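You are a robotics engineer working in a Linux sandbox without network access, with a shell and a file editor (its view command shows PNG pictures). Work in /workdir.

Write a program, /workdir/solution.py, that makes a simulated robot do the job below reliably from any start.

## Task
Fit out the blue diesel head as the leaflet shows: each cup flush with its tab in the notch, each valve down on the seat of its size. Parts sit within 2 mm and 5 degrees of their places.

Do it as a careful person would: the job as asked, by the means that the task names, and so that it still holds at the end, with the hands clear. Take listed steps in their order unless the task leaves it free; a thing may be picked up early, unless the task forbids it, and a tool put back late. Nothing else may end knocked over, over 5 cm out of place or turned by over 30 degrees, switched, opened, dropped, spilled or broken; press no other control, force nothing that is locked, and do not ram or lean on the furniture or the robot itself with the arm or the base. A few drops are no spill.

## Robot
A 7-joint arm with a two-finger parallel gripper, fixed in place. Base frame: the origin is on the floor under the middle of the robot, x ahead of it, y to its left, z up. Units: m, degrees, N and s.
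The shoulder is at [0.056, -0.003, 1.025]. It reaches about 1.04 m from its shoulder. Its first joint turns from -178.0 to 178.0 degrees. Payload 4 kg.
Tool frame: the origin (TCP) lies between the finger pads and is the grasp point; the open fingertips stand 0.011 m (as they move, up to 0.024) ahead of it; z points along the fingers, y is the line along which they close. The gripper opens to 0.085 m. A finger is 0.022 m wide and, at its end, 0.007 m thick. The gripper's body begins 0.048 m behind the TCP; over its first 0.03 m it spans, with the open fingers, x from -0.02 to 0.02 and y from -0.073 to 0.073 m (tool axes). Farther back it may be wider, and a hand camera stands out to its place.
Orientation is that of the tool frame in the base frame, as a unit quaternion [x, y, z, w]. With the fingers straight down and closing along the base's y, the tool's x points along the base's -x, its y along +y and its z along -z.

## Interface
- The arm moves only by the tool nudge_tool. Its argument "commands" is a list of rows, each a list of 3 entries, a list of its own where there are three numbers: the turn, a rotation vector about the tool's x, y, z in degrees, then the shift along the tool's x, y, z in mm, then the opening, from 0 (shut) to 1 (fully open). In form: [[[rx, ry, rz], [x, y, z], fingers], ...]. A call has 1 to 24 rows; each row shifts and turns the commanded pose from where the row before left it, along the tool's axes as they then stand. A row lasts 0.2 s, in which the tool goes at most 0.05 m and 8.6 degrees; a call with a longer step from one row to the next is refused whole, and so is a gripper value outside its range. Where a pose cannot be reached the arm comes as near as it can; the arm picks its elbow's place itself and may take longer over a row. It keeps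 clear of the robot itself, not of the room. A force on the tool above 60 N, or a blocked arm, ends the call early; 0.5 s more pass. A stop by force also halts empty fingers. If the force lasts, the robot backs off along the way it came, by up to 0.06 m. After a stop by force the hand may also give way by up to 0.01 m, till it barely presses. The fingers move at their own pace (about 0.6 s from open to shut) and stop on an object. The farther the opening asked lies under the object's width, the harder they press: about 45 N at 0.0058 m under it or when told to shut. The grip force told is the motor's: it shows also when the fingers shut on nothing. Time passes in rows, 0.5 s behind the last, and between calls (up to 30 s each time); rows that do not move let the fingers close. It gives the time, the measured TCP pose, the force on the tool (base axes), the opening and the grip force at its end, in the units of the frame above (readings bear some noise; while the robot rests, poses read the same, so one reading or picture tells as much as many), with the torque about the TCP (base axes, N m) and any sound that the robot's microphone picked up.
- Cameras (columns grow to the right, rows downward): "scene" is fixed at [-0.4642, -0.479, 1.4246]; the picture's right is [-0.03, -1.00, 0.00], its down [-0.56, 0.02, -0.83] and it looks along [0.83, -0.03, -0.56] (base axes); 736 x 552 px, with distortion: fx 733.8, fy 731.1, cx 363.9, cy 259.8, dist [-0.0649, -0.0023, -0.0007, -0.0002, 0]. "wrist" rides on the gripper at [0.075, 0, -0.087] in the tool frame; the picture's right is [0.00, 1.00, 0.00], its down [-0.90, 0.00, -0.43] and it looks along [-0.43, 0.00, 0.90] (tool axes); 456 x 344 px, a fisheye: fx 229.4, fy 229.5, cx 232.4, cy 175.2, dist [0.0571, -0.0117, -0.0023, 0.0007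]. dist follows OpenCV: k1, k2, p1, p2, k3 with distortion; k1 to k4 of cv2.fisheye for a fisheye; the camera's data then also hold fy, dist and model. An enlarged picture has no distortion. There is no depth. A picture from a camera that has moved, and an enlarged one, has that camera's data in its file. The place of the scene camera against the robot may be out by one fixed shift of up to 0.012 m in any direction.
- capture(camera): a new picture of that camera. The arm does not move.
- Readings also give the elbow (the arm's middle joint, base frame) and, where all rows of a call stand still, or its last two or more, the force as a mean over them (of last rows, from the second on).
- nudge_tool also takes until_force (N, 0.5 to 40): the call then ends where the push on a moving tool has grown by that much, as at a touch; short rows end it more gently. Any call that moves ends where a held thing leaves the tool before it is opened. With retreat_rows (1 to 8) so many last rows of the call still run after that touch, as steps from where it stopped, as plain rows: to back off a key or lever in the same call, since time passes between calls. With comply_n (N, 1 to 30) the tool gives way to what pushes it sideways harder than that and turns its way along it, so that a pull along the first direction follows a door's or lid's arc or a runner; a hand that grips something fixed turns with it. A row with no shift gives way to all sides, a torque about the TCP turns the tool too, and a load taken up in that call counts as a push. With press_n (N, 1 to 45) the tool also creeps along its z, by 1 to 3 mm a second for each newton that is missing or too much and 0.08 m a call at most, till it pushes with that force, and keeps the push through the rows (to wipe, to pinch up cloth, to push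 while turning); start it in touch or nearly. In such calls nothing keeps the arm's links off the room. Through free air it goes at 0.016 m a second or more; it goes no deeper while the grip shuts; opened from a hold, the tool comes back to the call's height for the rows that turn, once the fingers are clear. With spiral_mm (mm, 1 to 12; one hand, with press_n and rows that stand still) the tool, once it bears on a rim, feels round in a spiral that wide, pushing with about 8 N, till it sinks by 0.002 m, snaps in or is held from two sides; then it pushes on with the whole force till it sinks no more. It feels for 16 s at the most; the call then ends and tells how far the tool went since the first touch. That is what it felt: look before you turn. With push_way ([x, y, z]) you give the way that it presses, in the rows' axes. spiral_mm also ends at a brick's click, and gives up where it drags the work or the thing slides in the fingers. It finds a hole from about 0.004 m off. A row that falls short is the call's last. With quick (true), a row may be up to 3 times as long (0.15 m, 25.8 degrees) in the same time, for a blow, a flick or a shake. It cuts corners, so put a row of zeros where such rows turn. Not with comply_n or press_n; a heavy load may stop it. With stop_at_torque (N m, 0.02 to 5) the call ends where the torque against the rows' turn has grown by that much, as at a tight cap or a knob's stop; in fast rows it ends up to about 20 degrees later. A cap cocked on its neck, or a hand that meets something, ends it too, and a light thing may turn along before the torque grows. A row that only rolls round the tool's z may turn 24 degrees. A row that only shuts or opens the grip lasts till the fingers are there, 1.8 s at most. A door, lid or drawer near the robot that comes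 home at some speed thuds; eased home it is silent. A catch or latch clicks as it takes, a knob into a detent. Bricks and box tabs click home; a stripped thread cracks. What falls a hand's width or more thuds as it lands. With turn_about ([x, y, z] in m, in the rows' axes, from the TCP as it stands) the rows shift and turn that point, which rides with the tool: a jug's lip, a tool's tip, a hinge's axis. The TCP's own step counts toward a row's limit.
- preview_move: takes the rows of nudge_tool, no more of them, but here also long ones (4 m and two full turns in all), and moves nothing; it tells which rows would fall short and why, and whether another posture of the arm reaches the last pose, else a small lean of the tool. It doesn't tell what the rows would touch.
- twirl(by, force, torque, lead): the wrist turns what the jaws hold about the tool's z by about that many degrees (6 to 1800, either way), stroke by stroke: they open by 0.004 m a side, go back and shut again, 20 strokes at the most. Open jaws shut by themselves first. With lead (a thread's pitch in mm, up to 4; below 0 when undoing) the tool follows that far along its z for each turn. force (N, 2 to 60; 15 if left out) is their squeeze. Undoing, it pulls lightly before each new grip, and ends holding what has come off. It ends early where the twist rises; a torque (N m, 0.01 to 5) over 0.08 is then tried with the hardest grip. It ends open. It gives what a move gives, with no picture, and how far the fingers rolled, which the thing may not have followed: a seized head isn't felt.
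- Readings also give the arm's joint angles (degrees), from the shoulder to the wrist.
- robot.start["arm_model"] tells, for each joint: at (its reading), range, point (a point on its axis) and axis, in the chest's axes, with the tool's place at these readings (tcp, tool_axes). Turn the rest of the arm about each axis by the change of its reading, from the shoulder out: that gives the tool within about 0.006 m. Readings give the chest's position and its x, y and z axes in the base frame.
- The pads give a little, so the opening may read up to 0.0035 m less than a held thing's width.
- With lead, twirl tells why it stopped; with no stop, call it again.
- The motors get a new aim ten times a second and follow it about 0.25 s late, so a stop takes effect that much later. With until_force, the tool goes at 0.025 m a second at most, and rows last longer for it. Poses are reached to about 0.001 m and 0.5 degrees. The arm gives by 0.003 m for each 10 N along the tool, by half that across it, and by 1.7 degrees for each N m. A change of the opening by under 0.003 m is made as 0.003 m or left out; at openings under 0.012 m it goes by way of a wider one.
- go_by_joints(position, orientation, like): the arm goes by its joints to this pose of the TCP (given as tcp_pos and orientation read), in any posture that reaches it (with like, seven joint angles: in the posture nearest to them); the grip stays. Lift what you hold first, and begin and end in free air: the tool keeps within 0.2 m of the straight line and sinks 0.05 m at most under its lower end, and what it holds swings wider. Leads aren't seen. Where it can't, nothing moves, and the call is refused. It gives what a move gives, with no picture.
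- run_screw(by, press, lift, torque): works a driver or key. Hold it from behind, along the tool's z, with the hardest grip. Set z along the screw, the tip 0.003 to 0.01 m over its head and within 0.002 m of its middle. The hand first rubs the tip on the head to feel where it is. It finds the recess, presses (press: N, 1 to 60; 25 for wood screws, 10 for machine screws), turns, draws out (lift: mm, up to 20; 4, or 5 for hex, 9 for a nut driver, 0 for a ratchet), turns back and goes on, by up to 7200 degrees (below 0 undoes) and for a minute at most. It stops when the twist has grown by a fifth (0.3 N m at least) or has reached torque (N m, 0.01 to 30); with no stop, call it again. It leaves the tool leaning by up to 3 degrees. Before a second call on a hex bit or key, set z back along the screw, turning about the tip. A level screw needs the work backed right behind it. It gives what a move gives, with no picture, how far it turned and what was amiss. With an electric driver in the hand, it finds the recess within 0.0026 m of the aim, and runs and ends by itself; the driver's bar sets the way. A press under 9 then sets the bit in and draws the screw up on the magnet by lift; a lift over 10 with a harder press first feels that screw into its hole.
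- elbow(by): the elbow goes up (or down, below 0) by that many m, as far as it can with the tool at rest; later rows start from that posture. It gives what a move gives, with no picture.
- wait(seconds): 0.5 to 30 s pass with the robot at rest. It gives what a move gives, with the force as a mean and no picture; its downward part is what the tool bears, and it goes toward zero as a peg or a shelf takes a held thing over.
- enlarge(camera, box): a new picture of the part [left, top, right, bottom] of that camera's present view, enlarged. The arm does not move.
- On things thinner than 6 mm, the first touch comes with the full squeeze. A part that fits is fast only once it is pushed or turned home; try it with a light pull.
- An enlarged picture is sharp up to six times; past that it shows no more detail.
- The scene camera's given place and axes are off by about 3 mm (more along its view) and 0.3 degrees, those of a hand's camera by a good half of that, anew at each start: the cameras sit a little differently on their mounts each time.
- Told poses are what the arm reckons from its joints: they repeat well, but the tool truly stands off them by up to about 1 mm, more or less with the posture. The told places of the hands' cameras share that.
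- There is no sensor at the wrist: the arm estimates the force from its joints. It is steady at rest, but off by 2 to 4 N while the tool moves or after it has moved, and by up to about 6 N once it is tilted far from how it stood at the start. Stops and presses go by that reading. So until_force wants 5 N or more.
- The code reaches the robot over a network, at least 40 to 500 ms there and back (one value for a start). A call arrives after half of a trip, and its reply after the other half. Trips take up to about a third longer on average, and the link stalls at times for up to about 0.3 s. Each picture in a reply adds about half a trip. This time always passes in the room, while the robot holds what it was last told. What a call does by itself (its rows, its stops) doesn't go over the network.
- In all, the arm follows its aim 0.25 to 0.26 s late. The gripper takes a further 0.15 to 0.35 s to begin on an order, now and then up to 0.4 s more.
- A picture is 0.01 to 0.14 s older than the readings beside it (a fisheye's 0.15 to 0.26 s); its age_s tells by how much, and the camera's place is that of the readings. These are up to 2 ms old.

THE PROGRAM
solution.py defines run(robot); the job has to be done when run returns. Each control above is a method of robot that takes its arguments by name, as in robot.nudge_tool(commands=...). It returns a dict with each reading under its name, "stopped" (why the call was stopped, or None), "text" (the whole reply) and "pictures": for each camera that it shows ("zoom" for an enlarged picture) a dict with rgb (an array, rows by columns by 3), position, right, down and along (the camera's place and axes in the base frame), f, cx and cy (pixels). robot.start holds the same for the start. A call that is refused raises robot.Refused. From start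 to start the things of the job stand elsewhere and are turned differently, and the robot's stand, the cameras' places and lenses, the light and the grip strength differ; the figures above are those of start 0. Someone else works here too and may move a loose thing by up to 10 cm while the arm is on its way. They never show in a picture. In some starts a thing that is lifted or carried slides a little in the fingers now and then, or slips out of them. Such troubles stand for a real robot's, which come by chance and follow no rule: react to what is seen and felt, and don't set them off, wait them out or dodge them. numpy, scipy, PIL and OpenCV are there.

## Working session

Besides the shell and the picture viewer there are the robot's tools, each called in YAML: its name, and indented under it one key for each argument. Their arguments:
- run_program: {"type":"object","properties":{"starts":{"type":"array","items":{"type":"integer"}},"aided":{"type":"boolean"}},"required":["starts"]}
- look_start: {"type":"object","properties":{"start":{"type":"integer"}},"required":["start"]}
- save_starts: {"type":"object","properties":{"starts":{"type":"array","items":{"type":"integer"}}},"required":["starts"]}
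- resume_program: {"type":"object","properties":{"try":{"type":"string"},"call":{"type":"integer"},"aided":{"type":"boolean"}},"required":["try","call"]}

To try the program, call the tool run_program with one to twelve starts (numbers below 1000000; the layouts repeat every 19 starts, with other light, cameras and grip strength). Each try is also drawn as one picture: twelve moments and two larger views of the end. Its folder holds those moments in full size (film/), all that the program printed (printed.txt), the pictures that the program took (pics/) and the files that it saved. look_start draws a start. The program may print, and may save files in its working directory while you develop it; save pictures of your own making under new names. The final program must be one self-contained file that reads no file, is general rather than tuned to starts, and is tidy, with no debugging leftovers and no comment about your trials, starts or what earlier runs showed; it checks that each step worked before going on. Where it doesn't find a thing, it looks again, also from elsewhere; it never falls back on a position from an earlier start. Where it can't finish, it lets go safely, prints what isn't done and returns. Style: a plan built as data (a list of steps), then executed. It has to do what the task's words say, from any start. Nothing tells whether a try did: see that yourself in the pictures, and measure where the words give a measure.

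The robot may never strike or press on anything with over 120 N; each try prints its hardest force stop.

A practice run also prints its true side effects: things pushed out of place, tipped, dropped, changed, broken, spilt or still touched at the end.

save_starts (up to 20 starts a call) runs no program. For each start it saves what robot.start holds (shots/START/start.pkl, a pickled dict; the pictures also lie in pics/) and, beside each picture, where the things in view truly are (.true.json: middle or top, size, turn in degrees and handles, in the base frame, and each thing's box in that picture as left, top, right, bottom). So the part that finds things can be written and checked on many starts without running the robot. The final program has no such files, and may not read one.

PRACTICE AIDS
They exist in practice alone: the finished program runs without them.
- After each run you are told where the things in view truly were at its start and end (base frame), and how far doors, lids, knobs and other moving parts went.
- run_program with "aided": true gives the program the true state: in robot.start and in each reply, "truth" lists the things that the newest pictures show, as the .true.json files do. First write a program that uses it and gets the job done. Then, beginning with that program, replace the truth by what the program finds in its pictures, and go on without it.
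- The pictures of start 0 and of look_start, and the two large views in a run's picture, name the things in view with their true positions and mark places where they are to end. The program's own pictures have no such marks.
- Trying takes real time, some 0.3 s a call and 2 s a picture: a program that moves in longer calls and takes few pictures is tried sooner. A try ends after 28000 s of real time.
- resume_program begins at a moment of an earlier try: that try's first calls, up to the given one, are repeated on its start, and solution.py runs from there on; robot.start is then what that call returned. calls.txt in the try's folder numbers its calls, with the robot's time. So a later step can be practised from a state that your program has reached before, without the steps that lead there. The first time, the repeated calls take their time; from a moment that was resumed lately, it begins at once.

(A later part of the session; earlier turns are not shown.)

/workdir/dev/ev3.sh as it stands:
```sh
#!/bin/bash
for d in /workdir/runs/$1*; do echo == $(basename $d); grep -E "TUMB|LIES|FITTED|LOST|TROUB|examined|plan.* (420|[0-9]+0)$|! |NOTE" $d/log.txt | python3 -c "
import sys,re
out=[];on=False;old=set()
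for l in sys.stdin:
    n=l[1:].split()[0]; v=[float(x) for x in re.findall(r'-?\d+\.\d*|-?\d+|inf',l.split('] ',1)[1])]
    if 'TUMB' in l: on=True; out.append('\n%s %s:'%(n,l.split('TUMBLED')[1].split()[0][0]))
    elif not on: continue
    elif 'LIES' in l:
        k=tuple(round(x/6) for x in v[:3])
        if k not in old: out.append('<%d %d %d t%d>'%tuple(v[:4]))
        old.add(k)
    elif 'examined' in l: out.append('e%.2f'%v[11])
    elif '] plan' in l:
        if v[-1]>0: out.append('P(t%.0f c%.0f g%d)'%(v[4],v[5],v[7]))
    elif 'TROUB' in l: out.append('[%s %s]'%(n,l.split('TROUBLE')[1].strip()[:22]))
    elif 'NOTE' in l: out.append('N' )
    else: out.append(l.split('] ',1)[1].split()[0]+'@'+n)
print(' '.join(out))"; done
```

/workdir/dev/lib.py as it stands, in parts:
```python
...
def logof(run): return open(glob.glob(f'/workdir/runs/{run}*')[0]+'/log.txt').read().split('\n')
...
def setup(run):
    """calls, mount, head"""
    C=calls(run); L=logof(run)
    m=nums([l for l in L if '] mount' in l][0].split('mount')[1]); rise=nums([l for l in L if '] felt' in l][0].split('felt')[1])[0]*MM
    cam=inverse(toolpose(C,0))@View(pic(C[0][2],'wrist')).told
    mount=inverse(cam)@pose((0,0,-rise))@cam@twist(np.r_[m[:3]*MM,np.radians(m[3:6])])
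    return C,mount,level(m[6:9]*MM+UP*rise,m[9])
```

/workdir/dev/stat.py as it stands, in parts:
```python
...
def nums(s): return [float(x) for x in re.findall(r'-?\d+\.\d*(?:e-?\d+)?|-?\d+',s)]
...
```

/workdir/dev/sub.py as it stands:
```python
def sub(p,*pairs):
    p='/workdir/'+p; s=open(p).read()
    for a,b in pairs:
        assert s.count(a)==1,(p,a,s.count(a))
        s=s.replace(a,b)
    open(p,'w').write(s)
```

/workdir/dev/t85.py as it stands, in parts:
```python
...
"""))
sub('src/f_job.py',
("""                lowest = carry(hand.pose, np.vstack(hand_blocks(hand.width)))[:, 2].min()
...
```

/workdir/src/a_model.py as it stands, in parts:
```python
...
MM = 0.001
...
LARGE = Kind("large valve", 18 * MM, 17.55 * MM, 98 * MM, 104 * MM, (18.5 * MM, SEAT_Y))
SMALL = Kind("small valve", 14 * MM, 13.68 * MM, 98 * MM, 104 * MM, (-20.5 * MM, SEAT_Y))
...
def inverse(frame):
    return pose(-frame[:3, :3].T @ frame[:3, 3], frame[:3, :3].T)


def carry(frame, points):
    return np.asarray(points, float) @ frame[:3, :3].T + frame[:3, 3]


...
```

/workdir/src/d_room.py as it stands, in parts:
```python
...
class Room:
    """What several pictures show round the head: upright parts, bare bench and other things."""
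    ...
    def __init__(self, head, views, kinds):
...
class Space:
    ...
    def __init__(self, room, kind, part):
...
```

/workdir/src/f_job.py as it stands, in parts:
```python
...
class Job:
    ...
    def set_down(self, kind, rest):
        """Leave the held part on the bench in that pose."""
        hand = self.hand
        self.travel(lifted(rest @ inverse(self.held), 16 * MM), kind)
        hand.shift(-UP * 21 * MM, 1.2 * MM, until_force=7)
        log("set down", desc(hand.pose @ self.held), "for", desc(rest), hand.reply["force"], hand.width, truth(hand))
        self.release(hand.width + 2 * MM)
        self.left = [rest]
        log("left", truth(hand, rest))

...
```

run_program:
  starts: [150,151,152,153,154,155,156,157,158,159]

```text
start 150: the program ran to its end; ended at 579 s after 365 calls; force stops 0; side effects: none; picture: runs/041_start150/film.png
truly, at the start (base frame, m): large intake valve middle [0.347, -0.451, 0.795], turned -144.0 degrees; small exhaust valve middle [0.391, -0.418, 0.795], turned -144.0 degrees; precombustion cup middle [0.199, -0.564, 0.749], turned -100.0 degrees; large intake valve middle [0.359, -0.374, 0.795], turned -144.0 degrees; small exhaust valve middle [0.303, -0.483, 0.795], turned -144.0 degrees; precombustion cup middle [0.189, -0.762, 0.749], turned -136.0 degrees; large intake valve middle [0.271, -0.44, 0.795], turned -144.0 degrees; small exhaust valve middle [0.315, -0.407, 0.795], turned -144.0 degrees; precombustion cup middle [0.077, -0.717, 0.749], turned -107.0 degrees; valve block middle [0.331, -0.429, 0.76], turned -144.0 degrees
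truly, at the end (base frame, m): large intake valve middle [0.29, -0.674, 0.806], turned 180.0 degrees; small exhaust valve middle [0.319, -0.645, 0.806], turned 175.0 degrees; precombustion cup middle [0.248, -0.658, 0.846], turned -135.0 degrees; large intake valve middle [0.347, -0.618, 0.806], turned -170.0 degrees; small exhaust valve middle [0.376, -0.589, 0.806], turned -147.0 degrees; precombustion cup middle [0.362, -0.545, 0.846], turned -137.0 degrees; large intake valve middle [0.403, -0.561, 0.806], turned 126.0 degrees; small exhaust valve middle [0.263, -0.702, 0.806], turned -180.0 degrees; precombustion cup middle [0.305, -0.602, 0.846], turned -133.0 degrees; leaflet middle [0.451, -0.758, 0.873], turned -134.0 degrees; valve block middle [0.331, -0.429, 0.76], turned -144.0 degrees
small valve: it did not come up with the fingers; trying again
All cups and valves are fitted.

start 151: the program ran to its end; ended at 500 s after 341 calls; force stops 0; side effects: none; picture: runs/041_start151/film.png
truly, at the start (base frame, m): large intake valve middle [0.322, -0.462, 0.795], turned -141.0 degrees; small exhaust valve middle [0.365, -0.427, 0.795], turned -141.0 degrees; precombustion cup middle [0.194, -0.555, 0.749], turned -98.0 degrees; large intake valve middle [0.331, -0.385, 0.795], turned -141.0 degrees; small exhaust valve middle [0.279, -0.496, 0.795], turned -141.0 degrees; precombustion cup middle [0.153, -0.705, 0.749], turned -165.0 degrees; large intake valve middle [0.245, -0.454, 0.795], turned -141.0 degrees; small exhaust valve middle [0.288, -0.42, 0.795], turned -141.0 degrees; precombustion cup middle [0.072, -0.693, 0.749], turned -108.0 degrees; valve block middle [0.305, -0.441, 0.76], turned -141.0 degrees
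truly, at the end (base frame, m): large intake valve middle [0.347, -0.617, 0.806], turned -171.0 degrees; small exhaust valve middle [0.376, -0.589, 0.806], turned -160.0 degrees; precombustion cup middle [0.248, -0.658, 0.846], turned -136.0 degrees; large intake valve middle [0.291, -0.674, 0.806], turned -172.0 degrees; small exhaust valve middle [0.319, -0.645, 0.806], turned -153.0 degrees; precombustion cup middle [0.362, -0.545, 0.846], turned -136.0 degrees; large intake valve middle [0.404, -0.561, 0.806], turned 120.0 degrees; small exhaust valve middle [0.263, -0.702, 0.806], turned -176.0 degrees; precombustion cup middle [0.305, -0.602, 0.846], turned -134.0 degrees; leaflet middle [0.459, -0.754, 0.873], turned -134.0 degrees; valve block middle [0.305, -0.441, 0.76], turned -141.0 degrees
All cups and valves are fitted.

start 152: the program ran to its end; ended at 629 s after 362 calls; force stops 0; side effects: none; picture: runs/041_start152/film.png
truly, at the start (base frame, m): large intake valve middle [0.329, -0.446, 0.795], turned -139.0 degrees; small exhaust valve middle [0.371, -0.41, 0.795], turned -139.0 degrees; precombustion cup middle [0.206, -0.569, 0.749], turned -86.0 degrees; large intake valve middle [0.335, -0.369, 0.795], turned -139.0 degrees; small exhaust valve middle [0.287, -0.482, 0.795], turned -139.0 degrees; precombustion cup middle [0.156, -0.616, 0.749], turned -154.0 degrees; large intake valve middle [0.252, -0.441, 0.795], turned -139.0 degrees; small exhaust valve middle [0.294, -0.405, 0.795], turned -139.0 degrees; precombustion cup middle [0.136, -0.787, 0.749], turned -68.0 degrees; valve block middle [0.311, -0.426, 0.76], turned -139.0 degrees
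truly, at the end (base frame, m): large intake valve middle [0.347, -0.618, 0.806], turned -180.0 degrees; small exhaust valve middle [0.376, -0.589, 0.806], turned -160.0 degrees; precombustion cup middle [0.249, -0.658, 0.846], turned -138.0 degrees; large intake valve middle [0.291, -0.674, 0.806], turned -178.0 degrees; small exhaust valve middle [0.319, -0.645, 0.806], turned -166.0 degrees; precombustion cup middle [0.305, -0.602, 0.846], turned -135.0 degrees; large intake valve middle [0.403, -0.561, 0.806], turned 61.0 degrees; small exhaust valve middle [0.263, -0.702, 0.806], turned 175.0 degrees; precombustion cup middle [0.361, -0.545, 0.846], turned -137.0 degrees; leaflet middle [0.46, -0.75, 0.873], turned -137.0 degrees; valve block middle [0.311, -0.426, 0.76], turned -139.0 degrees
All cups and valves are fitted.

start 153: the program ran to its end; ended at 569 s after 356 calls; force stops 0; side effects: none; picture: runs/041_start153/film.png
truly, at the start (base frame, m): large intake valve middle [0.302, -0.47, 0.795], turned -142.0 degrees; small exhaust valve middle [0.346, -0.436, 0.795], turned -142.0 degrees; precombustion cup middle [0.191, -0.549, 0.749], turned -96.0 degrees; large intake valve middle [0.313, -0.394, 0.795], turned -142.0 degrees; small exhaust valve middle [0.259, -0.504, 0.795], turned -142.0 degrees; precombustion cup middle [0.129, -0.698, 0.749], turned -133.0 degrees; large intake valve middle [0.226, -0.461, 0.795], turned -142.0 degrees; small exhaust valve middle [0.269, -0.427, 0.795], turned -142.0 degrees; precombustion cup middle [0.135, -0.632, 0.749], turned -72.0 degrees; valve block middle [0.286, -0.449, 0.76], turned -142.0 degrees
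truly, at the end (base frame, m): large intake valve middle [0.347, -0.618, 0.806], turned -170.0 degrees; small exhaust valve middle [0.263, -0.702, 0.806], turned -179.0 degrees; precombustion cup middle [0.249, -0.658, 0.846], turned -138.0 degrees; large intake valve middle [0.291, -0.674, 0.806], turned -178.0 degrees; small exhaust valve middle [0.376, -0.589, 0.806], turned -131.0 degrees; precombustion cup middle [0.305, -0.602, 0.846], turned -135.0 degrees; large intake valve middle [0.403, -0.561, 0.806], turned -125.0 degrees; small exhaust valve middle [0.32, -0.645, 0.806], turned -176.0 degrees; precombustion cup middle [0.361, -0.545, 0.846], turned -135.0 degrees; leaflet middle [0.444, -0.767, 0.873], turned -136.0 degrees; valve block middle [0.286, -0.449, 0.76], turned -142.0 degrees
cup: it is not where it was seen; trying again
All cups and valves are fitted.

start 154: the program ran to its end; ended at 634 s after 343 calls; force stops 0; side effects: none; picture: runs/041_start154/film.png
truly, at the start (base frame, m): large intake valve middle [0.36, -0.432, 0.795], turned -137.0 degrees; small exhaust valve middle [0.4, -0.395, 0.795], turned -137.0 degrees; precombustion cup middle [0.243, -0.532, 0.749], turned -79.0 degrees; large intake valve middle [0.363, -0.355, 0.795], turned -137.0 degrees; small exhaust valve middle [0.32, -0.47, 0.795], turned -137.0 degrees; precombustion cup middle [0.201, -0.574, 0.749], turned -130.0 degrees; large intake valve middle [0.283, -0.431, 0.795], turned -137.0 degrees; small exhaust valve middle [0.323, -0.393, 0.795], turned -137.0 degrees; precombustion cup middle [0.16, -0.739, 0.749], turned -80.0 degrees
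truly, at the end (base frame, m): large intake valve middle [0.403, -0.561, 0.806], turned -142.0 degrees; small exhaust valve middle [0.376, -0.589, 0.806], turned -149.0 degrees; precombustion cup middle [0.361, -0.545, 0.846], turned -137.0 degrees; large intake valve middle [0.29, -0.674, 0.806], turned 98.0 degrees; small exhaust valve middle [0.263, -0.702, 0.806], turned -167.0 degrees; precombustion cup middle [0.248, -0.659, 0.846], turned -136.0 degrees; large intake valve middle [0.347, -0.618, 0.806], turned 18.0 degrees; small exhaust valve middle [0.319, -0.645, 0.806], turned -152.0 degrees; precombustion cup middle [0.305, -0.602, 0.846], turned -134.0 degrees; leaflet middle [0.472, -0.734, 0.873], turned -136.0 degrees; valve block middle [0.342, -0.413, 0.76], turned -137.0 degrees
All cups and valves are fitted.

start 155: the program ran to its end; ended at 745 s after 440 calls; force stops 0; side effects: none; picture: runs/041_start155/film.png
truly, at the start (base frame, m): large intake valve middle [0.325, -0.438, 0.795], turned -133.0 degrees; small exhaust valve middle [0.362, -0.397, 0.795], turned -133.0 degrees; precombustion cup middle [0.18, -0.526, 0.749], turned -81.0 degrees; large intake valve middle [0.323, -0.361, 0.795], turned -133.0 degrees; small exhaust valve middle [0.287, -0.478, 0.795], turned -133.0 degrees; precombustion cup middle [0.119, -0.568, 0.749], turned -144.0 degrees; large intake valve middle [0.248, -0.441, 0.795], turned -133.0 degrees; small exhaust valve middle [0.285, -0.401, 0.795], turned -133.0 degrees; precombustion cup middle [0.097, -0.677, 0.749], turned -42.0 degrees; valve block middle [0.305, -0.419, 0.76], turned -133.0 degrees
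truly, at the end (base frame, m): large intake valve middle [0.404, -0.561, 0.806], turned 170.0 degrees; small exhaust valve middle [0.376, -0.589, 0.806], turned -134.0 degrees; precombustion cup middle [0.248, -0.658, 0.846], turned -135.0 degrees; large intake valve middle [0.291, -0.674, 0.806], turned 176.0 degrees; small exhaust valve middle [0.319, -0.645, 0.806], turned -147.0 degrees; precombustion cup middle [0.361, -0.545, 0.846], turned -132.0 degrees; large intake valve middle [0.347, -0.618, 0.806], turned 0.0 degrees; small exhaust valve middle [0.263, -0.702, 0.806], turned -156.0 degrees; precombustion cup middle [0.305, -0.602, 0.846], turned -133.0 degrees; leaflet middle [0.485, -0.724, 0.873], turned -136.0 degrees; valve block middle [0.305, -0.419, 0.76], turned -133.0 degrees
cup: it is not where it was seen; trying again
cup: the arm was stopped on its way: stopped in row 7: the held thing left the tool; the commanded pose is now the measured one; trying again
cup: it did not come up with the fingers; trying again
large valve: it did not come up with the fingers; trying again
All cups and valves are fitted.

start 156: the program ran to its end; ended at 1323 s after 725 calls; force stops 0; side effects: none; picture: runs/041_start156/film.png
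truly, at the start (base frame, m): large intake valve middle [0.312, -0.492, 0.795], turned -138.0 degrees; small exhaust valve middle [0.353, -0.455, 0.795], turned -138.0 degrees; precombustion cup middle [0.195, -0.575, 0.749], turned -79.0 degrees; large intake valve middle [0.317, -0.415, 0.795], turned -138.0 degrees; small exhaust valve middle [0.271, -0.529, 0.795], turned -138.0 degrees; precombustion cup middle [0.158, -0.634, 0.749], turned -149.0 degrees; large intake valve middle [0.235, -0.489, 0.795], turned -138.0 degrees; small exhaust valve middle [0.276, -0.452, 0.795], turned -138.0 degrees; precombustion cup middle [0.11, -0.603, 0.749], turned -74.0 degrees; valve block middle [0.294, -0.472, 0.76], turned -138.0 degrees
truly, at the end (base frame, m): large intake valve middle [0.403, -0.561, 0.806], turned 59.0 degrees; small exhaust valve middle [0.376, -0.589, 0.806], turned 89.0 degrees; precombustion cup middle [0.248, -0.658, 0.846], turned -132.0 degrees; large intake valve middle [0.29, -0.674, 0.806], turned -164.0 degrees; small exhaust valve middle [0.319, -0.645, 0.806], turned -149.0 degrees; precombustion cup middle [0.305, -0.602, 0.846], turned -137.0 degrees; large intake valve middle [0.347, -0.617, 0.806], turned -127.0 degrees; small exhaust valve middle [0.263, -0.702, 0.806], turned -172.0 degrees; precombustion cup middle [0.362, -0.545, 0.846], turned -132.0 degrees; leaflet middle [0.43, -0.772, 0.873], turned -137.0 degrees; valve block middle [0.294, -0.472, 0.76], turned -138.0 degrees
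cup: the arm was stopped on its way: stopped in row 4: the held thing left the tool; the commanded pose is now the measured one; trying again
cup: the arm was stopped on its way: stopped in row 5: the held thing left the tool; the commanded pose is now the measured one; trying again
cup: the arm was stopped on its way: stopped in row 13: the held thing left the tool; the commanded pose is now the measured one; trying again
All cups and valves are fitted.

start 157: the program ran to its end; ended at 580 s after 365 calls; force stops 0; side effects: none; picture: runs/041_start157/film.png
truly, at the start (base frame, m): large intake valve middle [0.298, -0.504, 0.795], turned -135.0 degrees; small exhaust valve middle [0.337, -0.466, 0.795], turned -135.0 degrees; precombustion cup middle [0.181, -0.573, 0.749], turned -88.0 degrees; large intake valve middle [0.299, -0.427, 0.795], turned -135.0 degrees; small exhaust valve middle [0.259, -0.543, 0.795], turned -135.0 degrees; precombustion cup middle [0.15, -0.621, 0.749], turned -157.0 degrees; large intake valve middle [0.221, -0.504, 0.795], turned -135.0 degrees; small exhaust valve middle [0.26, -0.466, 0.795], turned -135.0 degrees; precombustion cup middle [0.091, -0.636, 0.749], turned -38.0 degrees; valve block middle [0.279, -0.485, 0.76], turned -135.0 degrees
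truly, at the end (base frame, m): large intake valve middle [0.404, -0.561, 0.806], turned 62.0 degrees; small exhaust valve middle [0.376, -0.589, 0.806], turned -133.0 degrees; precombustion cup middle [0.248, -0.658, 0.846], turned -134.0 degrees; large intake valve middle [0.29, -0.674, 0.806], turned 90.0 degrees; small exhaust valve middle [0.263, -0.702, 0.806], turned -148.0 degrees; precombustion cup middle [0.362, -0.545, 0.846], turned -136.0 degrees; large intake valve middle [0.347, -0.618, 0.806], turned -140.0 degrees; small exhaust valve middle [0.32, -0.645, 0.806], turned -155.0 degrees; precombustion cup middle [0.305, -0.602, 0.846], turned -132.0 degrees; leaflet middle [0.455, -0.743, 0.873], turned -136.0 degrees; valve block middle [0.279, -0.485, 0.76], turned -135.0 degrees
cup: it is not where it was seen; trying again
All cups and valves are fitted.

start 158: the program ran to its end; ended at 583 s after 347 calls; force stops 0; side effects: none; picture: runs/041_start158/film.png
truly, at the start (base frame, m): large intake valve middle [0.335, -0.427, 0.795], turned -137.0 degrees; small exhaust valve middle [0.375, -0.389, 0.795], turned -137.0 degrees; precombustion cup middle [0.207, -0.533, 0.749], turned -117.0 degrees; large intake valve middle [0.339, -0.35, 0.795], turned -137.0 degrees; small exhaust valve middle [0.295, -0.464, 0.795], turned -137.0 degrees; precombustion cup middle [0.151, -0.605, 0.749], turned -139.0 degrees; large intake valve middle [0.258, -0.424, 0.795], turned -137.0 degrees; small exhaust valve middle [0.298, -0.387, 0.795], turned -137.0 degrees; precombustion cup middle [0.106, -0.675, 0.749], turned -70.0 degrees; valve block middle [0.317, -0.407, 0.76], turned -137.0 degrees
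truly, at the end (base frame, m): large intake valve middle [0.347, -0.618, 0.806], turned -163.0 degrees; small exhaust valve middle [0.376, -0.589, 0.806], turned -155.0 degrees; precombustion cup middle [0.361, -0.545, 0.846], turned -133.0 degrees; large intake valve middle [0.29, -0.674, 0.806], turned 92.0 degrees; small exhaust valve middle [0.319, -0.645, 0.806], turned -156.0 degrees; precombustion cup middle [0.305, -0.602, 0.846], turned -135.0 degrees; large intake valve middle [0.403, -0.561, 0.806], turned 150.0 degrees; small exhaust valve middle [0.263, -0.702, 0.806], turned -166.0 degrees; precombustion cup middle [0.248, -0.658, 0.846], turned -132.0 degrees; leaflet middle [0.415, -0.782, 0.873], turned -137.0 degrees; valve block middle [0.316, -0.407, 0.76], turned -137.0 degrees
All cups and valves are fitted.

start 159: the program ran to its end; ended at 609 s after 348 calls; force stops 0; side effects: none; picture: runs/041_start159/film.png
truly, at the start (base frame, m): large intake valve middle [0.331, -0.45, 0.795], turned -130.0 degrees; small exhaust valve middle [0.367, -0.408, 0.795], turned -130.0 degrees; precombustion cup middle [0.175, -0.501, 0.749], turned -101.0 degrees; large intake valve middle [0.325, -0.373, 0.795], turned -130.0 degrees; small exhaust valve middle [0.296, -0.492, 0.795], turned -130.0 degrees; precombustion cup middle [0.13, -0.728, 0.749], turned -180.0 degrees; large intake valve middle [0.255, -0.457, 0.795], turned -130.0 degrees; small exhaust valve middle [0.29, -0.415, 0.795], turned -130.0 degrees; precombustion cup middle [0.151, -0.639, 0.749], turned -108.0 degrees; valve block middle [0.311, -0.433, 0.76], turned -130.0 degrees
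truly, at the end (base frame, m): large intake valve middle [0.403, -0.561, 0.806], turned -163.0 degrees; small exhaust valve middle [0.376, -0.588, 0.806], turned -148.0 degrees; precombustion cup middle [0.305, -0.602, 0.846], turned -132.0 degrees; large intake valve middle [0.347, -0.618, 0.806], turned -176.0 degrees; small exhaust valve middle [0.319, -0.645, 0.806], turned -147.0 degrees; precombustion cup middle [0.361, -0.545, 0.846], turned -136.0 degrees; large intake valve middle [0.29, -0.674, 0.806], turned -150.0 degrees; small exhaust valve middle [0.263, -0.702, 0.806], turned -148.0 degrees; precombustion cup middle [0.249, -0.658, 0.846], turned -138.0 degrees; leaflet middle [0.465, -0.744, 0.873], turned -133.0 degrees; valve block middle [0.311, -0.432, 0.76], turned -130.0 degrees
All cups and valves are fitted.
```

```bash
cd /workdir && cp bak/final_v4.py solution.py; for s in 150 155; do echo == $s; grep -n -B4 -A12 "did not come up" runs/041_start$s/log.txt | cut -c1-220 | tail -40; done; echo; grep -E "TROUB|examined|set down|plan.* [1-9][0-9]+$" runs/041_start156/log.txt | cut -c1-200
```

```text
== 150
158-[264 446s] measure small valve [ 304.21 -482.92  844.07] yaw 0.00 tilt 0.00 0.766 0.838 [0.49 0.17 0.  ] 
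159-[268 451s] top in hand [-0.   -0.13  0.    0.    0.   -0.  ] 0.856
160-[268 451s] gripped 0.027 [0.5, 0.4, -0.7] [0.05 0.5  5.43] [ 304.6  -482.57  844.14] 
161-[269 453s] NOTE nudge_tool ['stopped in row 8: the held thing left the tool; the commanded pose is now the measured one']
162:[269 453s] TROUBLE it did not come up with the fingers
163-[279 466s] upright small valve [ 303.21 -483.1   844.07] yaw 0.00 tilt 0.00 0.818 0.816
164-[279 466s] upright small valve [ 392.29 -417.65  844.07] yaw 0.00 tilt 0.00 0.784 0.778
165-[279 466s] plan [ 303.21 -483.1   844.07] yaw 0.00 tilt 0.00 cost 3.042 3.042 grip 0 0 0.000 lean 20.000 swing -90.251 0
166-[279 466s] plan [ 392.29 -417.65  844.07] yaw 0.00 tilt 0.00 cost 2.311 2.311 grip 0 0 0.000 lean 20.000 swing -135.366 0
167-[281 471s] measure small valve [ 393.51 -418.38  844.07] yaw 0.00 tilt 0.00 0.808 0.895 [ 1.22 -0.73  0.  ] 
168-[285 477s] top in hand [ 0.82 -0.07  0.    0.    0.   -0.  ] 0.895
169-[285 477s] gripped 0.027 [2.2, 0.0, 0.3] [1.12 0.47 4.94] [ 392.95 -417.87  843.78] 
170-[288 483s] top in hand [ 0.    0.01 -0.01 -0.    0.   -0.  ] 0.837
171-[290 485s] tip [-0.1   0.12  0.  ] 0.938
172-[291 487s] in hand [1.12 0.46 4.95] [ 320.08 -645.21  961.36] yaw 143.85 tilt 0.14 
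173-[292 487s] head here [0.36 0.02 0.22] [ 325.52 -620.59  855.32] yaw 45.04 tilt 0.04 0.975
174-[298 498s] first True 8.253 [0.1, 0.9, 0.0] [  0.25  -0.65 -26.25] 
== 155
113-[161 300s] measure cup [ 176.84 -473.58  757.83] yaw 36.10 tilt 0.00 0.955 0.999 [ 0.01 -0.27  0.  ] 
114-[165 306s] top in hand [ 1.63  0.4   0.   -0.    0.   -0.32] 0.926
115-[165 306s] gripped 0.028 [0.6, 0.1, 0.8] [ 1.54 -0.85 13.97] [ 177.47 -473.64  757.88] 
116-[166 308s] NOTE nudge_tool ['stopped in row 5: the held thing left the tool; the commanded pose is now the measured one']
117:[166 308s] TROUBLE it did not come up with the fingers
118-[177 329s] upright cup [ 171.6  -467.49  757.83] yaw 40.00 tilt 0.00 0.912 0.052
119-[177 329s] upright large valve [ 324.28 -438.78  843.83] yaw 0.00 tilt 0.00 0.939 1.125
120-[177 329s] upright large valve [ 247.33 -441.86  843.83] yaw 0.00 tilt 0.00 0.896 1.000
121-[177 329s] upright large valve [ 322.68 -361.61  843.83] yaw 0.00 tilt 0.00 0.938 0.861
122-[177 329s] upright small valve [ 362.76 -398.    843.83] yaw 0.00 tilt 0.00 0.883 1.144
123-[177 329s] upright small valve [ 284.78 -401.06  843.83] yaw 0.00 tilt 0.00 0.905 0.908
124-[177 329s] upright small valve [ 287.35 -478.79  843.83] yaw 0.00 tilt 0.00 0.867 0.903
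125-[177 329s] plan [ 171.6  -467.49  757.83] yaw 40.00 tilt 0.00 cost 17.754 4.787 grip 121 4.020 0.000 lean 0.000 swing -99.427 0
126-[179 340s] measure cup [ 171.6  -467.26  757.83] yaw 37.50 tilt 0.00 0.929 0.971 [-0.    0.22  0.  ] 
127-[183 346s] top in hand [ 0.06  0.9   0.   -0.    0.    2.3 ] 0.985
128-[183 346s] gripped 0.028 [0.2, -0.4, 0.1] [-0.27 -0.87 14.47] [ 171.48 -468.14  757.81] 
129-[186 352s] top in hand [-0.   -0.01 -0.03 -0.    0.   -0.9 ] 0.950
--
182-[273 504s] measure large valve [ 325.07 -438.32  843.83] yaw 0.00 tilt 0.00 0.927 0.909 [ 0.84  0.48 -0.  ] 
183-[278 511s] top in hand [-0.06  1.35  0.   -0.   -0.    0.  ] 0.876
184-[278 511s] gripped 0.035 [0.9, 1.3, 0.0] [ 0.2  -1.05  5.64] [ 325.24 -439.63  844.14] 
185-[279 513s] NOTE nudge_tool ['stopped in row 6: the held thing left the tool; the commanded pose is now the measured one']
186:[279 513s] TROUBLE it did not come up with the fingers
187-[289 526s] upright large valve [ 325.01 -441.82  843.83] yaw 0.00 tilt 0.00 0.927 1.086
188-[289 526s] upright small valve [ 363.   -398.41  843.83] yaw 0.00 tilt 0.00 0.897 1.127
189-[289 526s] upright small valve [ 284.62 -401.4   843.83] yaw 0.00 tilt 0.00 0.876 0.891
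190-[289 526s] upright small valve [ 287.03 -479.03  843.83] yaw 0.00 tilt 0.00 0.859 0.889
191-[289 526s] plan [ 325.01 -441.82  843.83] yaw 0.00 tilt 0.00 cost 8.376 8.376 grip 0 0 0.000 lean 20.000 swing -79.125 0
192-[291 531s] measure large valve [ 325.21 -440.56  843.83] yaw -0.00 tilt 0.00 0.868 0.698 [0.2  1.26 0.  ] 
193-[296 538s] top in hand [-0.14  0.2   0.   -0.    0.    0.  ] 0.605
194-[296 538s] gripped 0.034 [1.3, -0.8, 0.2] [ 0.46 -0.06  5.33] [ 325.11 -440.33  843.85] 
195-[299 545s] top in hand [-0.    0.33 -2.47  0.    0.   -0.  ] 0.680
196-[301 546s] tip [-0.68  0.88  0.  ] 0.960
197-[302 549s] in hand [ 1.3  -0.37  7.65] [ 402.54 -560.94  961.55] yaw 153.11 tilt 0.35 
198-[303 549s] head here [ 0.1   0.03 -0.1 ] [ 323.8  -621.41  854.8 ] yaw 44.94 tilt 0.09 0.966

[108 193s] TROUBLE the arm was stopped on its way: stopped in row 4: the held thing left the tool; the commanded pose is now the measured one
[130 225s] examined cup [ 179.61 -604.17  739.18] yaw 111.00 tilt 179.73 middle [ 179.64 -604.13  748.18] x [-0.36  0.93 -0.  ] 0.923 
[130 225s] plan [ 179.61 -604.17  739.18] yaw 111.00 tilt 179.73 cost 294.269 7.259 grip 475 5.283 0.000 lean 15.000 swing -140.865 420
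[138 247s] set down [  99.17 -699.67  738.98] yaw 149.68 tilt 179.91 for [  98.89 -699.67  740.62] yaw 150.00 tilt 180.00 [-0.7, 0.0, 6.2] 0.028 
[158 279s] examined cup [  98.72 -699.39  739.27] yaw 153.00 tilt 179.75 middle [  98.74 -699.42  748.27] x [-0.89  0.45  0.  ] 0.917 
[158 279s] plan [  98.72 -699.39  739.27] yaw 153.00 tilt 179.75 cost 204.349 11.767 grip 401 0 0.000 lean 54.780 swing 82.083 420
[168 316s] set down [ 134.99 -611.74  752.42] yaw -149.80 tilt 89.86 for [ 134.19 -611.67  754.62] yaw 150.00 tilt 90.00 [0.1, 0.2, 6.6] 0.028 
[189 351s] examined cup [ 134.33 -615.86  754.24] yaw -115.89 tilt 91.22 middle [ 126.51 -611.41  754.43] x [-0.14 -0.28  0.95] 0.804 
[189 351s] plan [ 134.33 -615.86  754.24] yaw -115.89 tilt 91.22 cost 116.391 15.860 grip 456 0 0.000 lean 18.033 swing 148.592 420
[200 387s] set down [ 118.73 -607.83  754.62] yaw 73.16 tilt 89.95 for [ 117.39 -607.17  754.62] yaw 0.00 tilt 90.00 [-0.1, 0.2, 2.0] 0.018 
[220 419s] examined cup [ 131.73 -603.79  743.48] yaw 117.02 tilt 171.14 middle [ 131.16 -602.52  752.37] x [-0.45  0.88 -0.15] 0.133 
[229 436s] examined cup [ 119.12 -575.02  754.54] yaw 90.64 tilt 89.67 middle [ 128.12 -574.98  754.48] x [-0.01  0.71 -0.71] 0.870 
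[229 436s] plan [ 119.12 -575.02  754.54] yaw 90.64 tilt 89.67 cost 135.952 36.363 grip 581 32.000 0.000 lean 30.000 swing -79.557 420
[238 467s] set down [  94.38 -640.86  756.12] yaw -59.67 tilt 0.36 for [  93.89 -639.67  758.62] yaw -60.00 tilt 0.00 [-0.7, 1.4, 6.1] 0.028 
[259 515s] TROUBLE the arm was stopped on its way: stopped in row 5: the held thing left the tool; the commanded pose is now the measured one
[284 565s] TROUBLE the arm was stopped on its way: stopped in row 13: the held thing left the tool; the commanded pose is now the measured one
[306 598s] examined cup [ 110.4  -649.16  760.79] yaw -167.76 tilt 134.99 middle [ 104.26 -647.46  767.15] x [-0.73 -0.16 -0.66] 0.035 
[315 613s] examined cup [ 113.89 -588.44  738.92] yaw -132.00 tilt 179.64 middle [ 113.94 -588.47  747.92] x [-0.67 -0.74  0.  ] 0.911 
[315 613s] plan [ 113.89 -588.44  738.92] yaw -132.00 tilt 179.64 cost 292.070 6.758 grip 474 5.288 0.000 lean 0.000 swing -76.010 420
[323 636s] set down [ 126.69 -607.74  738.92] yaw 179.70 tilt 179.86 for [ 126.39 -607.17  740.62] yaw 180.00 tilt 180.00 [-1.1, -0.4, 2.8] 0.028 
[343 668s] examined cup [ 206.82 -503.24  752.67] yaw -48.03 tilt 89.63 middle [ 213.46 -497.18  752.61] x [ 0.45 -0.5  -0.74] 0.381 
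[352 683s] examined cup [ 328.14 -396.03  740.84] yaw -132.28 tilt 172.28 middle [ 328.1  -394.82  749.76] x [-0.67 -0.74  0.1 ] 0.230 
[362 702s] examined cup [ -43.75 -773.1   756.79] yaw -62.99 tilt 88.50 middle [ -51.78 -777.14  756.56] x [ 0.44 -0.87 -0.21] 0.434 
[371 717s] examined cup [ 273.62 -556.62  765.98] yaw -128.42 tilt 88.92 middle [ 267.66 -549.88  765.81] x [-0.07 -0.08 -0.99] 0.407 
[392 758s] examined cup [ 126.14 -606.74  738.93] yaw -177.00 tilt 179.93 middle [ 126.15 -606.74  747.93] x [-1.   -0.05  0.  ] 0.917 
[392 758s] plan [ 126.14 -606.74  738.93] yaw -177.00 tilt 179.93 cost 201.968 6.092 grip 391 0 0.000 lean 44.932 swing -71.997 420
[402 787s] set down [  51.26 -674.45  752.23] yaw 146.10 tilt 90.05 for [  51.1  -674.17  754.62] yaw 30.00 tilt 90.00 [1.0, 1.5, 3.6] 0.028 
[423 821s] examined cup [  50.03 -674.22  754.66] yaw 121.05 tilt 90.28 middle [  57.88 -669.82  754.71] x [-0.08  0.13  0.99] 0.772 
[423 821s] plan [  50.03 -674.22  754.66] yaw 121.05 tilt 90.28 cost 106.335 5.805 grip 456 0 0.000 lean 9.005 swing 31.906 420
[433 850s] set down [ 117.71 -607.6   755.03] yaw -6.14 tilt 89.86 for [ 117.39 -607.17  754.62] yaw 0.00 tilt 90.00 [-1.8, -0.7, 2.1] 0.018 
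[453 882s] examined cup [ 118.45 -610.25  754.82] yaw -91.00 tilt 90.08 middle [ 127.45 -610.33  754.83] x [-0.   -0.16  0.99] 0.870 
[453 882s] plan [ 118.45 -610.25  754.82] yaw -91.00 tilt 90.08 cost 101.109 14.599 grip 276 0 0.000 lean 55.135 swing 107.988 420
[463 920s] set down [ 158.46 -574.6   756.52] yaw 149.89 tilt 0.26 for [ 158.89 -574.67  758.62] yaw 150.00 tilt 0.00 [-0.9, 0.5, 7.0] 0.028 
```

View /workdir/runs/041_start156/film.png

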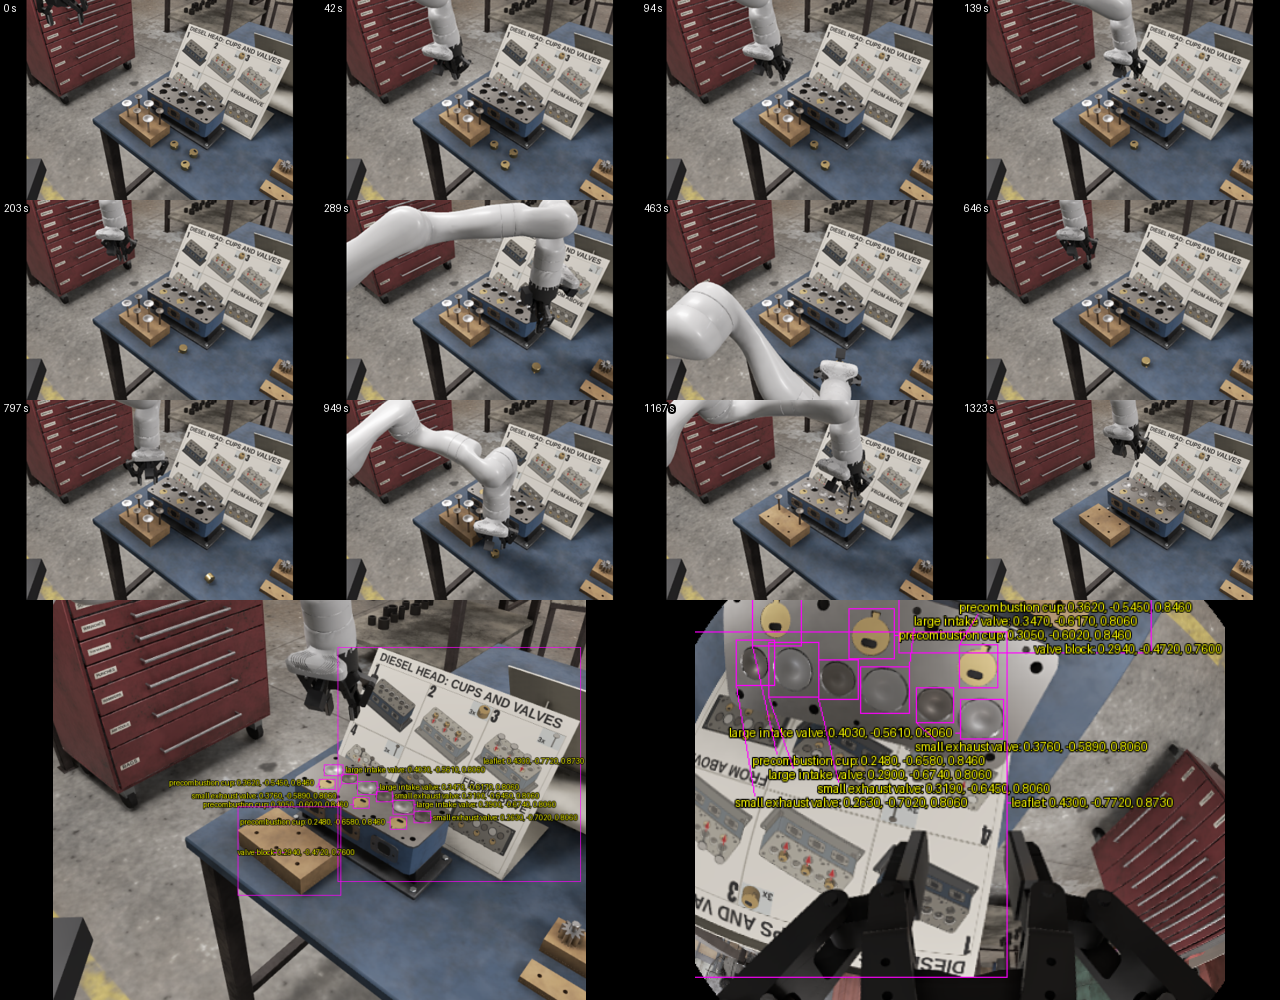

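```bash
cd /workdir/dev && python3 - <<'E'
from sub import sub
sub('src/f_job.py',("        self.left = [rest]\n","        self.left, self.misled = [rest], []\n"))
E
cd /workdir; dev/ev3.sh 040 | cut -c1-260; cat dev/t42.py; cat dev/lib.py | head -60
```

```text
== 040_start0

== 040_start12

168 l: FITTED@213 N 
232 l: <41 87 11 t81> e0.59 P(t82 cinf g0) e0.52 P(t67 cinf g0) e0.24 e0.17 e0.61 P(t82 cinf g0) e0.61 P(t82 cinf g0) e0.64 P(t100 cinf g0) e0.59 P(t82 cinf g0) LOST@328 N 
348 l: <25 92 18 t91> e0.54 P(t89 c93 g4) FITTED@399 N N 
418 s: <-378 1015 -733 t84> e0.56 P(t80 cinf g0) e0.29 e0.40 e0.58 P(t75 cinf g0) e0.59 P(t75 cinf g0) e0.51 P(t81 cinf g0) e0.61 P(t75 cinf g0) LOST@505 N 
524 s: <-130 203 3 t90> e0.56 P(t79 cinf g0) e0.57 P(t71 cinf g0) e0.48 P(t89 cinf g0) e0.25 e0.56 P(t76 cinf g0) e0.55 P(t76 cinf g0) e0.57 P(t83 cinf g0) e0.59 P(t73 cinf g0) LOST@620 N 
640 s: <42 88 11 t81> <53 90 33 t66> e0.53 P(t101 cinf g0) e0.47 P(t77 cinf g0) e0.52 P(t76 cinf g0) e0.27 e0.53 P(t73 cinf g0) e0.55 P(t74 cinf g0) e0.51 P(t75 cinf g0) e0.48 P(t74 cinf g0) LOST@736
== 040_start17

131 l: <-7 98 16 t87> e0.67 P(t86 c113 g9) e0.60 FITTED@209 N 
228 l: <421 255 -729 t81> e0.18 e0.14 e0.11 e0.47 [278 it is not where it was] e0.13 e0.12 e0.32 e0.34 e0.34 LOST@345 N N 
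364 l: <77 76 11 t81> e0.68 P(t81 cinf g0) e0.41 P(t126 cinf g0) e0.47 P(t40 cinf g0) e0.67 P(t72 cinf g0) e0.32 e0.21 LOST@442 N 
461 s: <-295 26 8 t84> e0.60 P(t74 cinf g0) e0.41 P(t135 cinf g0) e0.57 P(t83 cinf g0) e0.61 P(t88 cinf g0) e0.81 P(t80 c172 g57) [536 it is not between the ] e0.62 P(t85 cinf g0) e0.41 P(t133 cinf g0) e0.27 e0.28 e0.62 P(t84 c194 g57) e0.60 P(t84 c174 g57) e0
725 s: N e0.41 P(t58 cinf g0) e0.63 P(t63 cinf g0) e0.44 P(t130 cinf g0) e0.61 P(t88 cinf g0) e0.71 P(t84 c172 g56) e0.80 FITTED@853 
872 s: e0.42 P(t139 cinf g0) e0.53 P(t76 cinf g0) e0.47 P(t43 cinf g0) e0.27 e0.40 P(t90 cinf g0) e0.39 e0.24 LOST@959
== 040_start2

143 l: <40 364 -729 t81> e0.22 e0.16 e0.14 e0.23 e0.27 LOST@213 N 
233 l: e0.26 e0.26 e0.73 FITTED@301 N 
321 l: <90 116 89 t8> e0.73 FITTED@368 N 
387 s: <-87 3 124 t84> e0.70 P(t80 c176 g56) e0.68 P(t79 c139 g48) e0.83 P(t84 c125 g45) e0.84 FITTED@506 N 
525 s: <53 56 14 t90> e0.26 e0.27 e0.28 e0.30 e0.20 e0.40 P(t90 c135 g21) [611 it is not between the ] e0.15 e0.29 e0.29 e0.20 e0.41 P(t90 c130 g45) e0.31 [695 it is not where it was] e0.26 e0.35 e0.28 e0.32 e0.32 LOST@762 N 
781 s: <-70 280 -729 t81> <-115 420 -731 t84> e0.26 e0.39 e0.43 P(t90 c120 g7) e0.32 [847 it is not where it was] e0.28 e0.14 e0.36 e0.29 LOST@905
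== 040_start5

132 l: <-37 73 11 t81> e0.32 e0.40 P(t49 cinf g0) e0.58 P(t84 cinf g0) e0.55 P(t82 cinf g0) e0.64 P(t82 cinf g0) e0.58 P(t82 cinf g0) LOST@210 N N 
230 l: <-11 -4 -729 t81> e0.46 P(t51 cinf g0) e0.44 P(t55 cinf g0) e0.69 P(t82 cinf g0) e0.52 P(t55 cinf g0) e0.57 P(t87 cinf g0) e0.59 P(t77 cinf g0) e0.63 P(t80 cinf g0) e0.62 P(t89 c220 g57) !@331 [331 the fingers met someth] e0.33 e0.48 P(t52 cinf g0) e0.5
432 l: <53 96 47 t78> <-30 72 10 t82> e0.49 P(t37 cinf g0) e0.46 P(t39 cinf g0) e0.42 P(t37 cinf g0) e0.27 e0.58 P(t83 cinf g0) e0.62 P(t84 cinf g0) e0.55 P(t105 cinf g0) e0.62 P(t85 cinf g0) LOST@528 N 
549 s: <-280 527 -731 t84> e0.40 P(t14 cinf g0) e0.26 e0.54 P(t51 cinf g0) e0.61 P(t85 cinf g0) e0.58 P(t83 cinf g0) e0.63 P(t63 cinf g0) e0.61 P(t65 cinf g0) LOST@636 N 
656 s: <-30 98 15 t92> e0.23 e0.62 P(t94 cinf g0) e0.58 P(t90 cinf g0) e0.58 P(t85 cinf g0) e0.53 P(t94 cinf g0) e0.57 P(t89 cinf g0) LOST@734 
753 s: e0.21 e0.30 e0.49 P(t90 cinf g0) e0.52 P(t84 cinf g0) e0.48 P(t86 cinf g0) e0.52 P(t83 cinf g0) LOST@831
== 040_start9

144 l: <-19 52 16 t87> e0.23 e0.20 e0.17 e0.29 e0.29 LOST@213 N 
233 l: <8 161 29 t57> e0.63 P(t57 c165 g30) e0.63 FITTED@313 N N 
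332 l: <64 370 -691 t180> e0.20 e0.46 P(t45 cinf g0) e0.14 e0.24 e0.34 e0.29 e0.34 LOST@419 N 
438 s: <-25 550 -731 t84> e0.41 P(t50 cinf g0) e0.48 P(t53 cinf g0) e0.21 e0.15 e0.25 e0.39 e0.29 e0.35 LOST@534 
553 s: e0.28 e0.29 e0.30 e0.32 e0.22 e0.31 LOST@631 N 
652 s: <-124 988 -731 t84> <-62 42 121 t81> e0.53 e0.61 P(t81 c174 g56) e0.68 FITTED@747
from lib import *
def load(run,ns):
    C,mount,head=setup(run)
    class R: start=dict(C[0][2],pictures={k:pic(C[0][2],k) for k in ('scene','wrist')})
    hand=Hand(R); hand.mount=mount
    views=[]
    for n in ns:
        hand.width=[c[2]['width'] for c in C[:n] if 'width' in c[2]][-1]
        views.append(hand.masked(pic(C[n][2])))
    return C,hand,head,views
def mapimg(room,sp,pts=None,k=3):
    h=np.clip((sp.ceilings[0]-room.bench)*2000,0,255)
    im=np.dstack([room.bare*120,h,np.clip(sp.open*2500,0,255)]).astype(np.uint8)
    im=cv2.resize(im,None,fx=k,fy=k,interpolation=cv2.INTER_NEAREST)
    if pts is not None:
        r,c=room.cells(pts)
        for p,rr,cc in zip(pts,r,c):
            n=sum(p[2]<ce[rr,cc]+1*MM for ce in sp.ceilings)
            cv2.circle(im,(int(cc*k+1),int(rr*k+1)),2 if n else 1,(0,0,255) if n else (255,255,255),-1)
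    return im[::-1]
if __name__=='__main__':
    C,hand,head,views=load(sys.argv[1],map(int,sys.argv[2:]))
    room=Room(head,views)
    part=room.upright[CUP][-1]
    sp=Space(room,CUP,part)
    G=[g for g in GRIPS[CUP] if g.final]
    t=efforts(hand,sp,[part],G)[0]; p=efforts(hand,sp,[lifted(head@level((CYLINDERS[c],POCKET_Y,0),90),14*MM) for c in range(3)],G)
    for g,a,b in zip(G,t,p.T):
        T=part@g.tool
        if np.isfinite(a) or np.isfinite(b).any(): print('yaw %.0f lean %.0f swing %.0f'%(yaw_of(T),lean_of(T)*np.sign(g.tool[2,0]),hand.swing(T)),round(a,1),np.round(b,1))
    cv2.imwrite('/workdir/pics/a.jpg',mapimg(room,sp))
import glob, pickle, json, sys, time
sys.path.insert(0,'/workdir/dev')
from mont import mont
_src=''.join(open(f).read() for f in sorted(glob.glob('/workdir/src/[a-y]_*.py')))
exec(compile(_src,'src','exec'),globals())
def log(*a): print(*[('%.3f' % x if isinstance(x, (float, np.floating)) else x) for x in a])
def truth(*a): return ''
np.set_printoptions(precision=4,suppress=True,linewidth=160)
def draw(view,items,k=2):
    im=cv2.resize(np.clip(255*(view.rgb/255)**0.8,0,255).astype(np.uint8),None,fx=k,fy=k,interpolation=cv2.INTER_CUBIC)
    m=cv2.resize(view.free,None,fx=k,fy=k,interpolation=cv2.INTER_NEAREST)
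    cs,_=cv2.findContours(1-m,cv2.RETR_LIST,cv2.CHAIN_APPROX_SIMPLE); cv2.drawContours(im,cs,-1,(0,255,255),1)
    for pts,col in items:
        for u,v in (view.project(pts)+0.5)*k-0.5:
            if abs(u)<1e4 and abs(v)<1e4: cv2.circle(im,(int(u*16),int(v*16)),16,col,-1,cv2.LINE_AA,4)
    return im[:,:,::-1].copy()
def desc(T): return '%s yaw %.2f tilt %.2f'%(np.round(T[:3,3]*1000,2),bearing(T[:3,0]),tilt_of(T))
def calls(run):
    d=glob.glob(f'/workdir/runs/{run}*')[0]; out=[]
    with open(d+'/calls.pkl','rb') as f:
        while True:
            try: n,name,kw,r=pickle.load(f)
            except Exception: break
            out.append((name,kw,r))
    return out
def pic(r,k=None):
    p=r['pictures'][k] if k else list(r['pictures'].values())[-1]
    return dict(p,rgb=cv2.imdecode(p['rgb'],1))
def toolpose(C,n):
    while 'tcp_pos' not in C[n][2]: n-=1
    r=C[n][2]; return pose(r['tcp_pos'],Rotation.from_quat(r['orientation']).as_matrix())
import re
def campose(C,n):
    cam=inverse(toolpose(C,0))@View(pic(C[0][2],'wrist')).told
    p=list(C[n][2]['pictures'].values())[-1]
    u,_,vt=np.linalg.svd(np.array([p[k] for k in ('right','down','along')],float).T)
    return pose(p['position'],u@vt)@inverse(cam)
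def logof(run): return open(glob.glob(f'/workdir/runs/{run}*')[0]+'/log.txt').read().split('\n')
def nums(s): return np.array([float(x) for x in re.findall(r'-?\d+\.\d*(?:e-?\d+)?|-?\d+',s)])
def setup(run):
    """calls, mount, head"""
    C=calls(run); L=logof(run)
    m=nums([l for l in L if '] mount' in l][0].split('mount')[1]); rise=nums([l for l in L if '] felt' in l][0].split('felt')[1])[0]*MM
    cam=inverse(toolpose(C,0))@View(pic(C[0][2],'wrist')).told
    mount=inverse(cam)@pose((0,0,-rise))@cam@twist(np.r_[m[:3]*MM,np.radians(m[3:6])])
    return C,mount,level(m[6:9]*MM+UP*rise,m[9])
```

```bash
cd /workdir/dev && cat > t97.py <<'E'
from t42 import *
g=Room.__init__.__globals__; g['log']=lambda *a:None
def cases(run):
    L=logof(run); out=[]; last=None; seen=[]
    for i,l in enumerate(L):
        if '] examined' in l and 'valve' in l and i+1<len(L) and '] plan' in L[i+1] and 'cost inf' in L[i+1]:
            v=nums(l.split('valve')[1]); n=int(l[1:].split()[0])
            if v[11]<0.55 or any(np.linalg.norm(v[5:8]-s)<25 for s in seen): continue
            seen.append(v[5:8]); out.append((n,LARGE if 'large' in l else SMALL,v[:3]*MM,v[5:8]*MM,v[11]))
    return out
for run in ('040_start12','040_start17','040_start5','040_start9','040_start2'):
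    C,mount,head=setup(run)
    for n,kind,top,mid,sc in cases(run):
        loc=lambda p:(carry(inverse(head),p)*1000+(0,0,115)).round()
        print(run,n,kind.name,'top',loc(top),'tip',loc(2*mid-top),sc)
E
python3 t97.py
```

```text
040_start12 253 large valve top [-6. 76. 18.] tip [ 88. 101.   4.] 0.589
040_start17 385 large valve top [27. 75. 16.] tip [123.  77.   1.] 0.68
040_start5 183 large valve top [-85.  74.  18.] tip [12. 68.  8.] 0.58
040_start5 627 small valve top [34. 67. 46.] tip [-54.  71.   1.] 0.632
040_start5 686 small valve top [22. 46. 41.] tip [ 77. 127.  48.] 0.624
040_start5 707 small valve top [-44. 146.  14.] tip [-14.  53.  14.] 0.576
```

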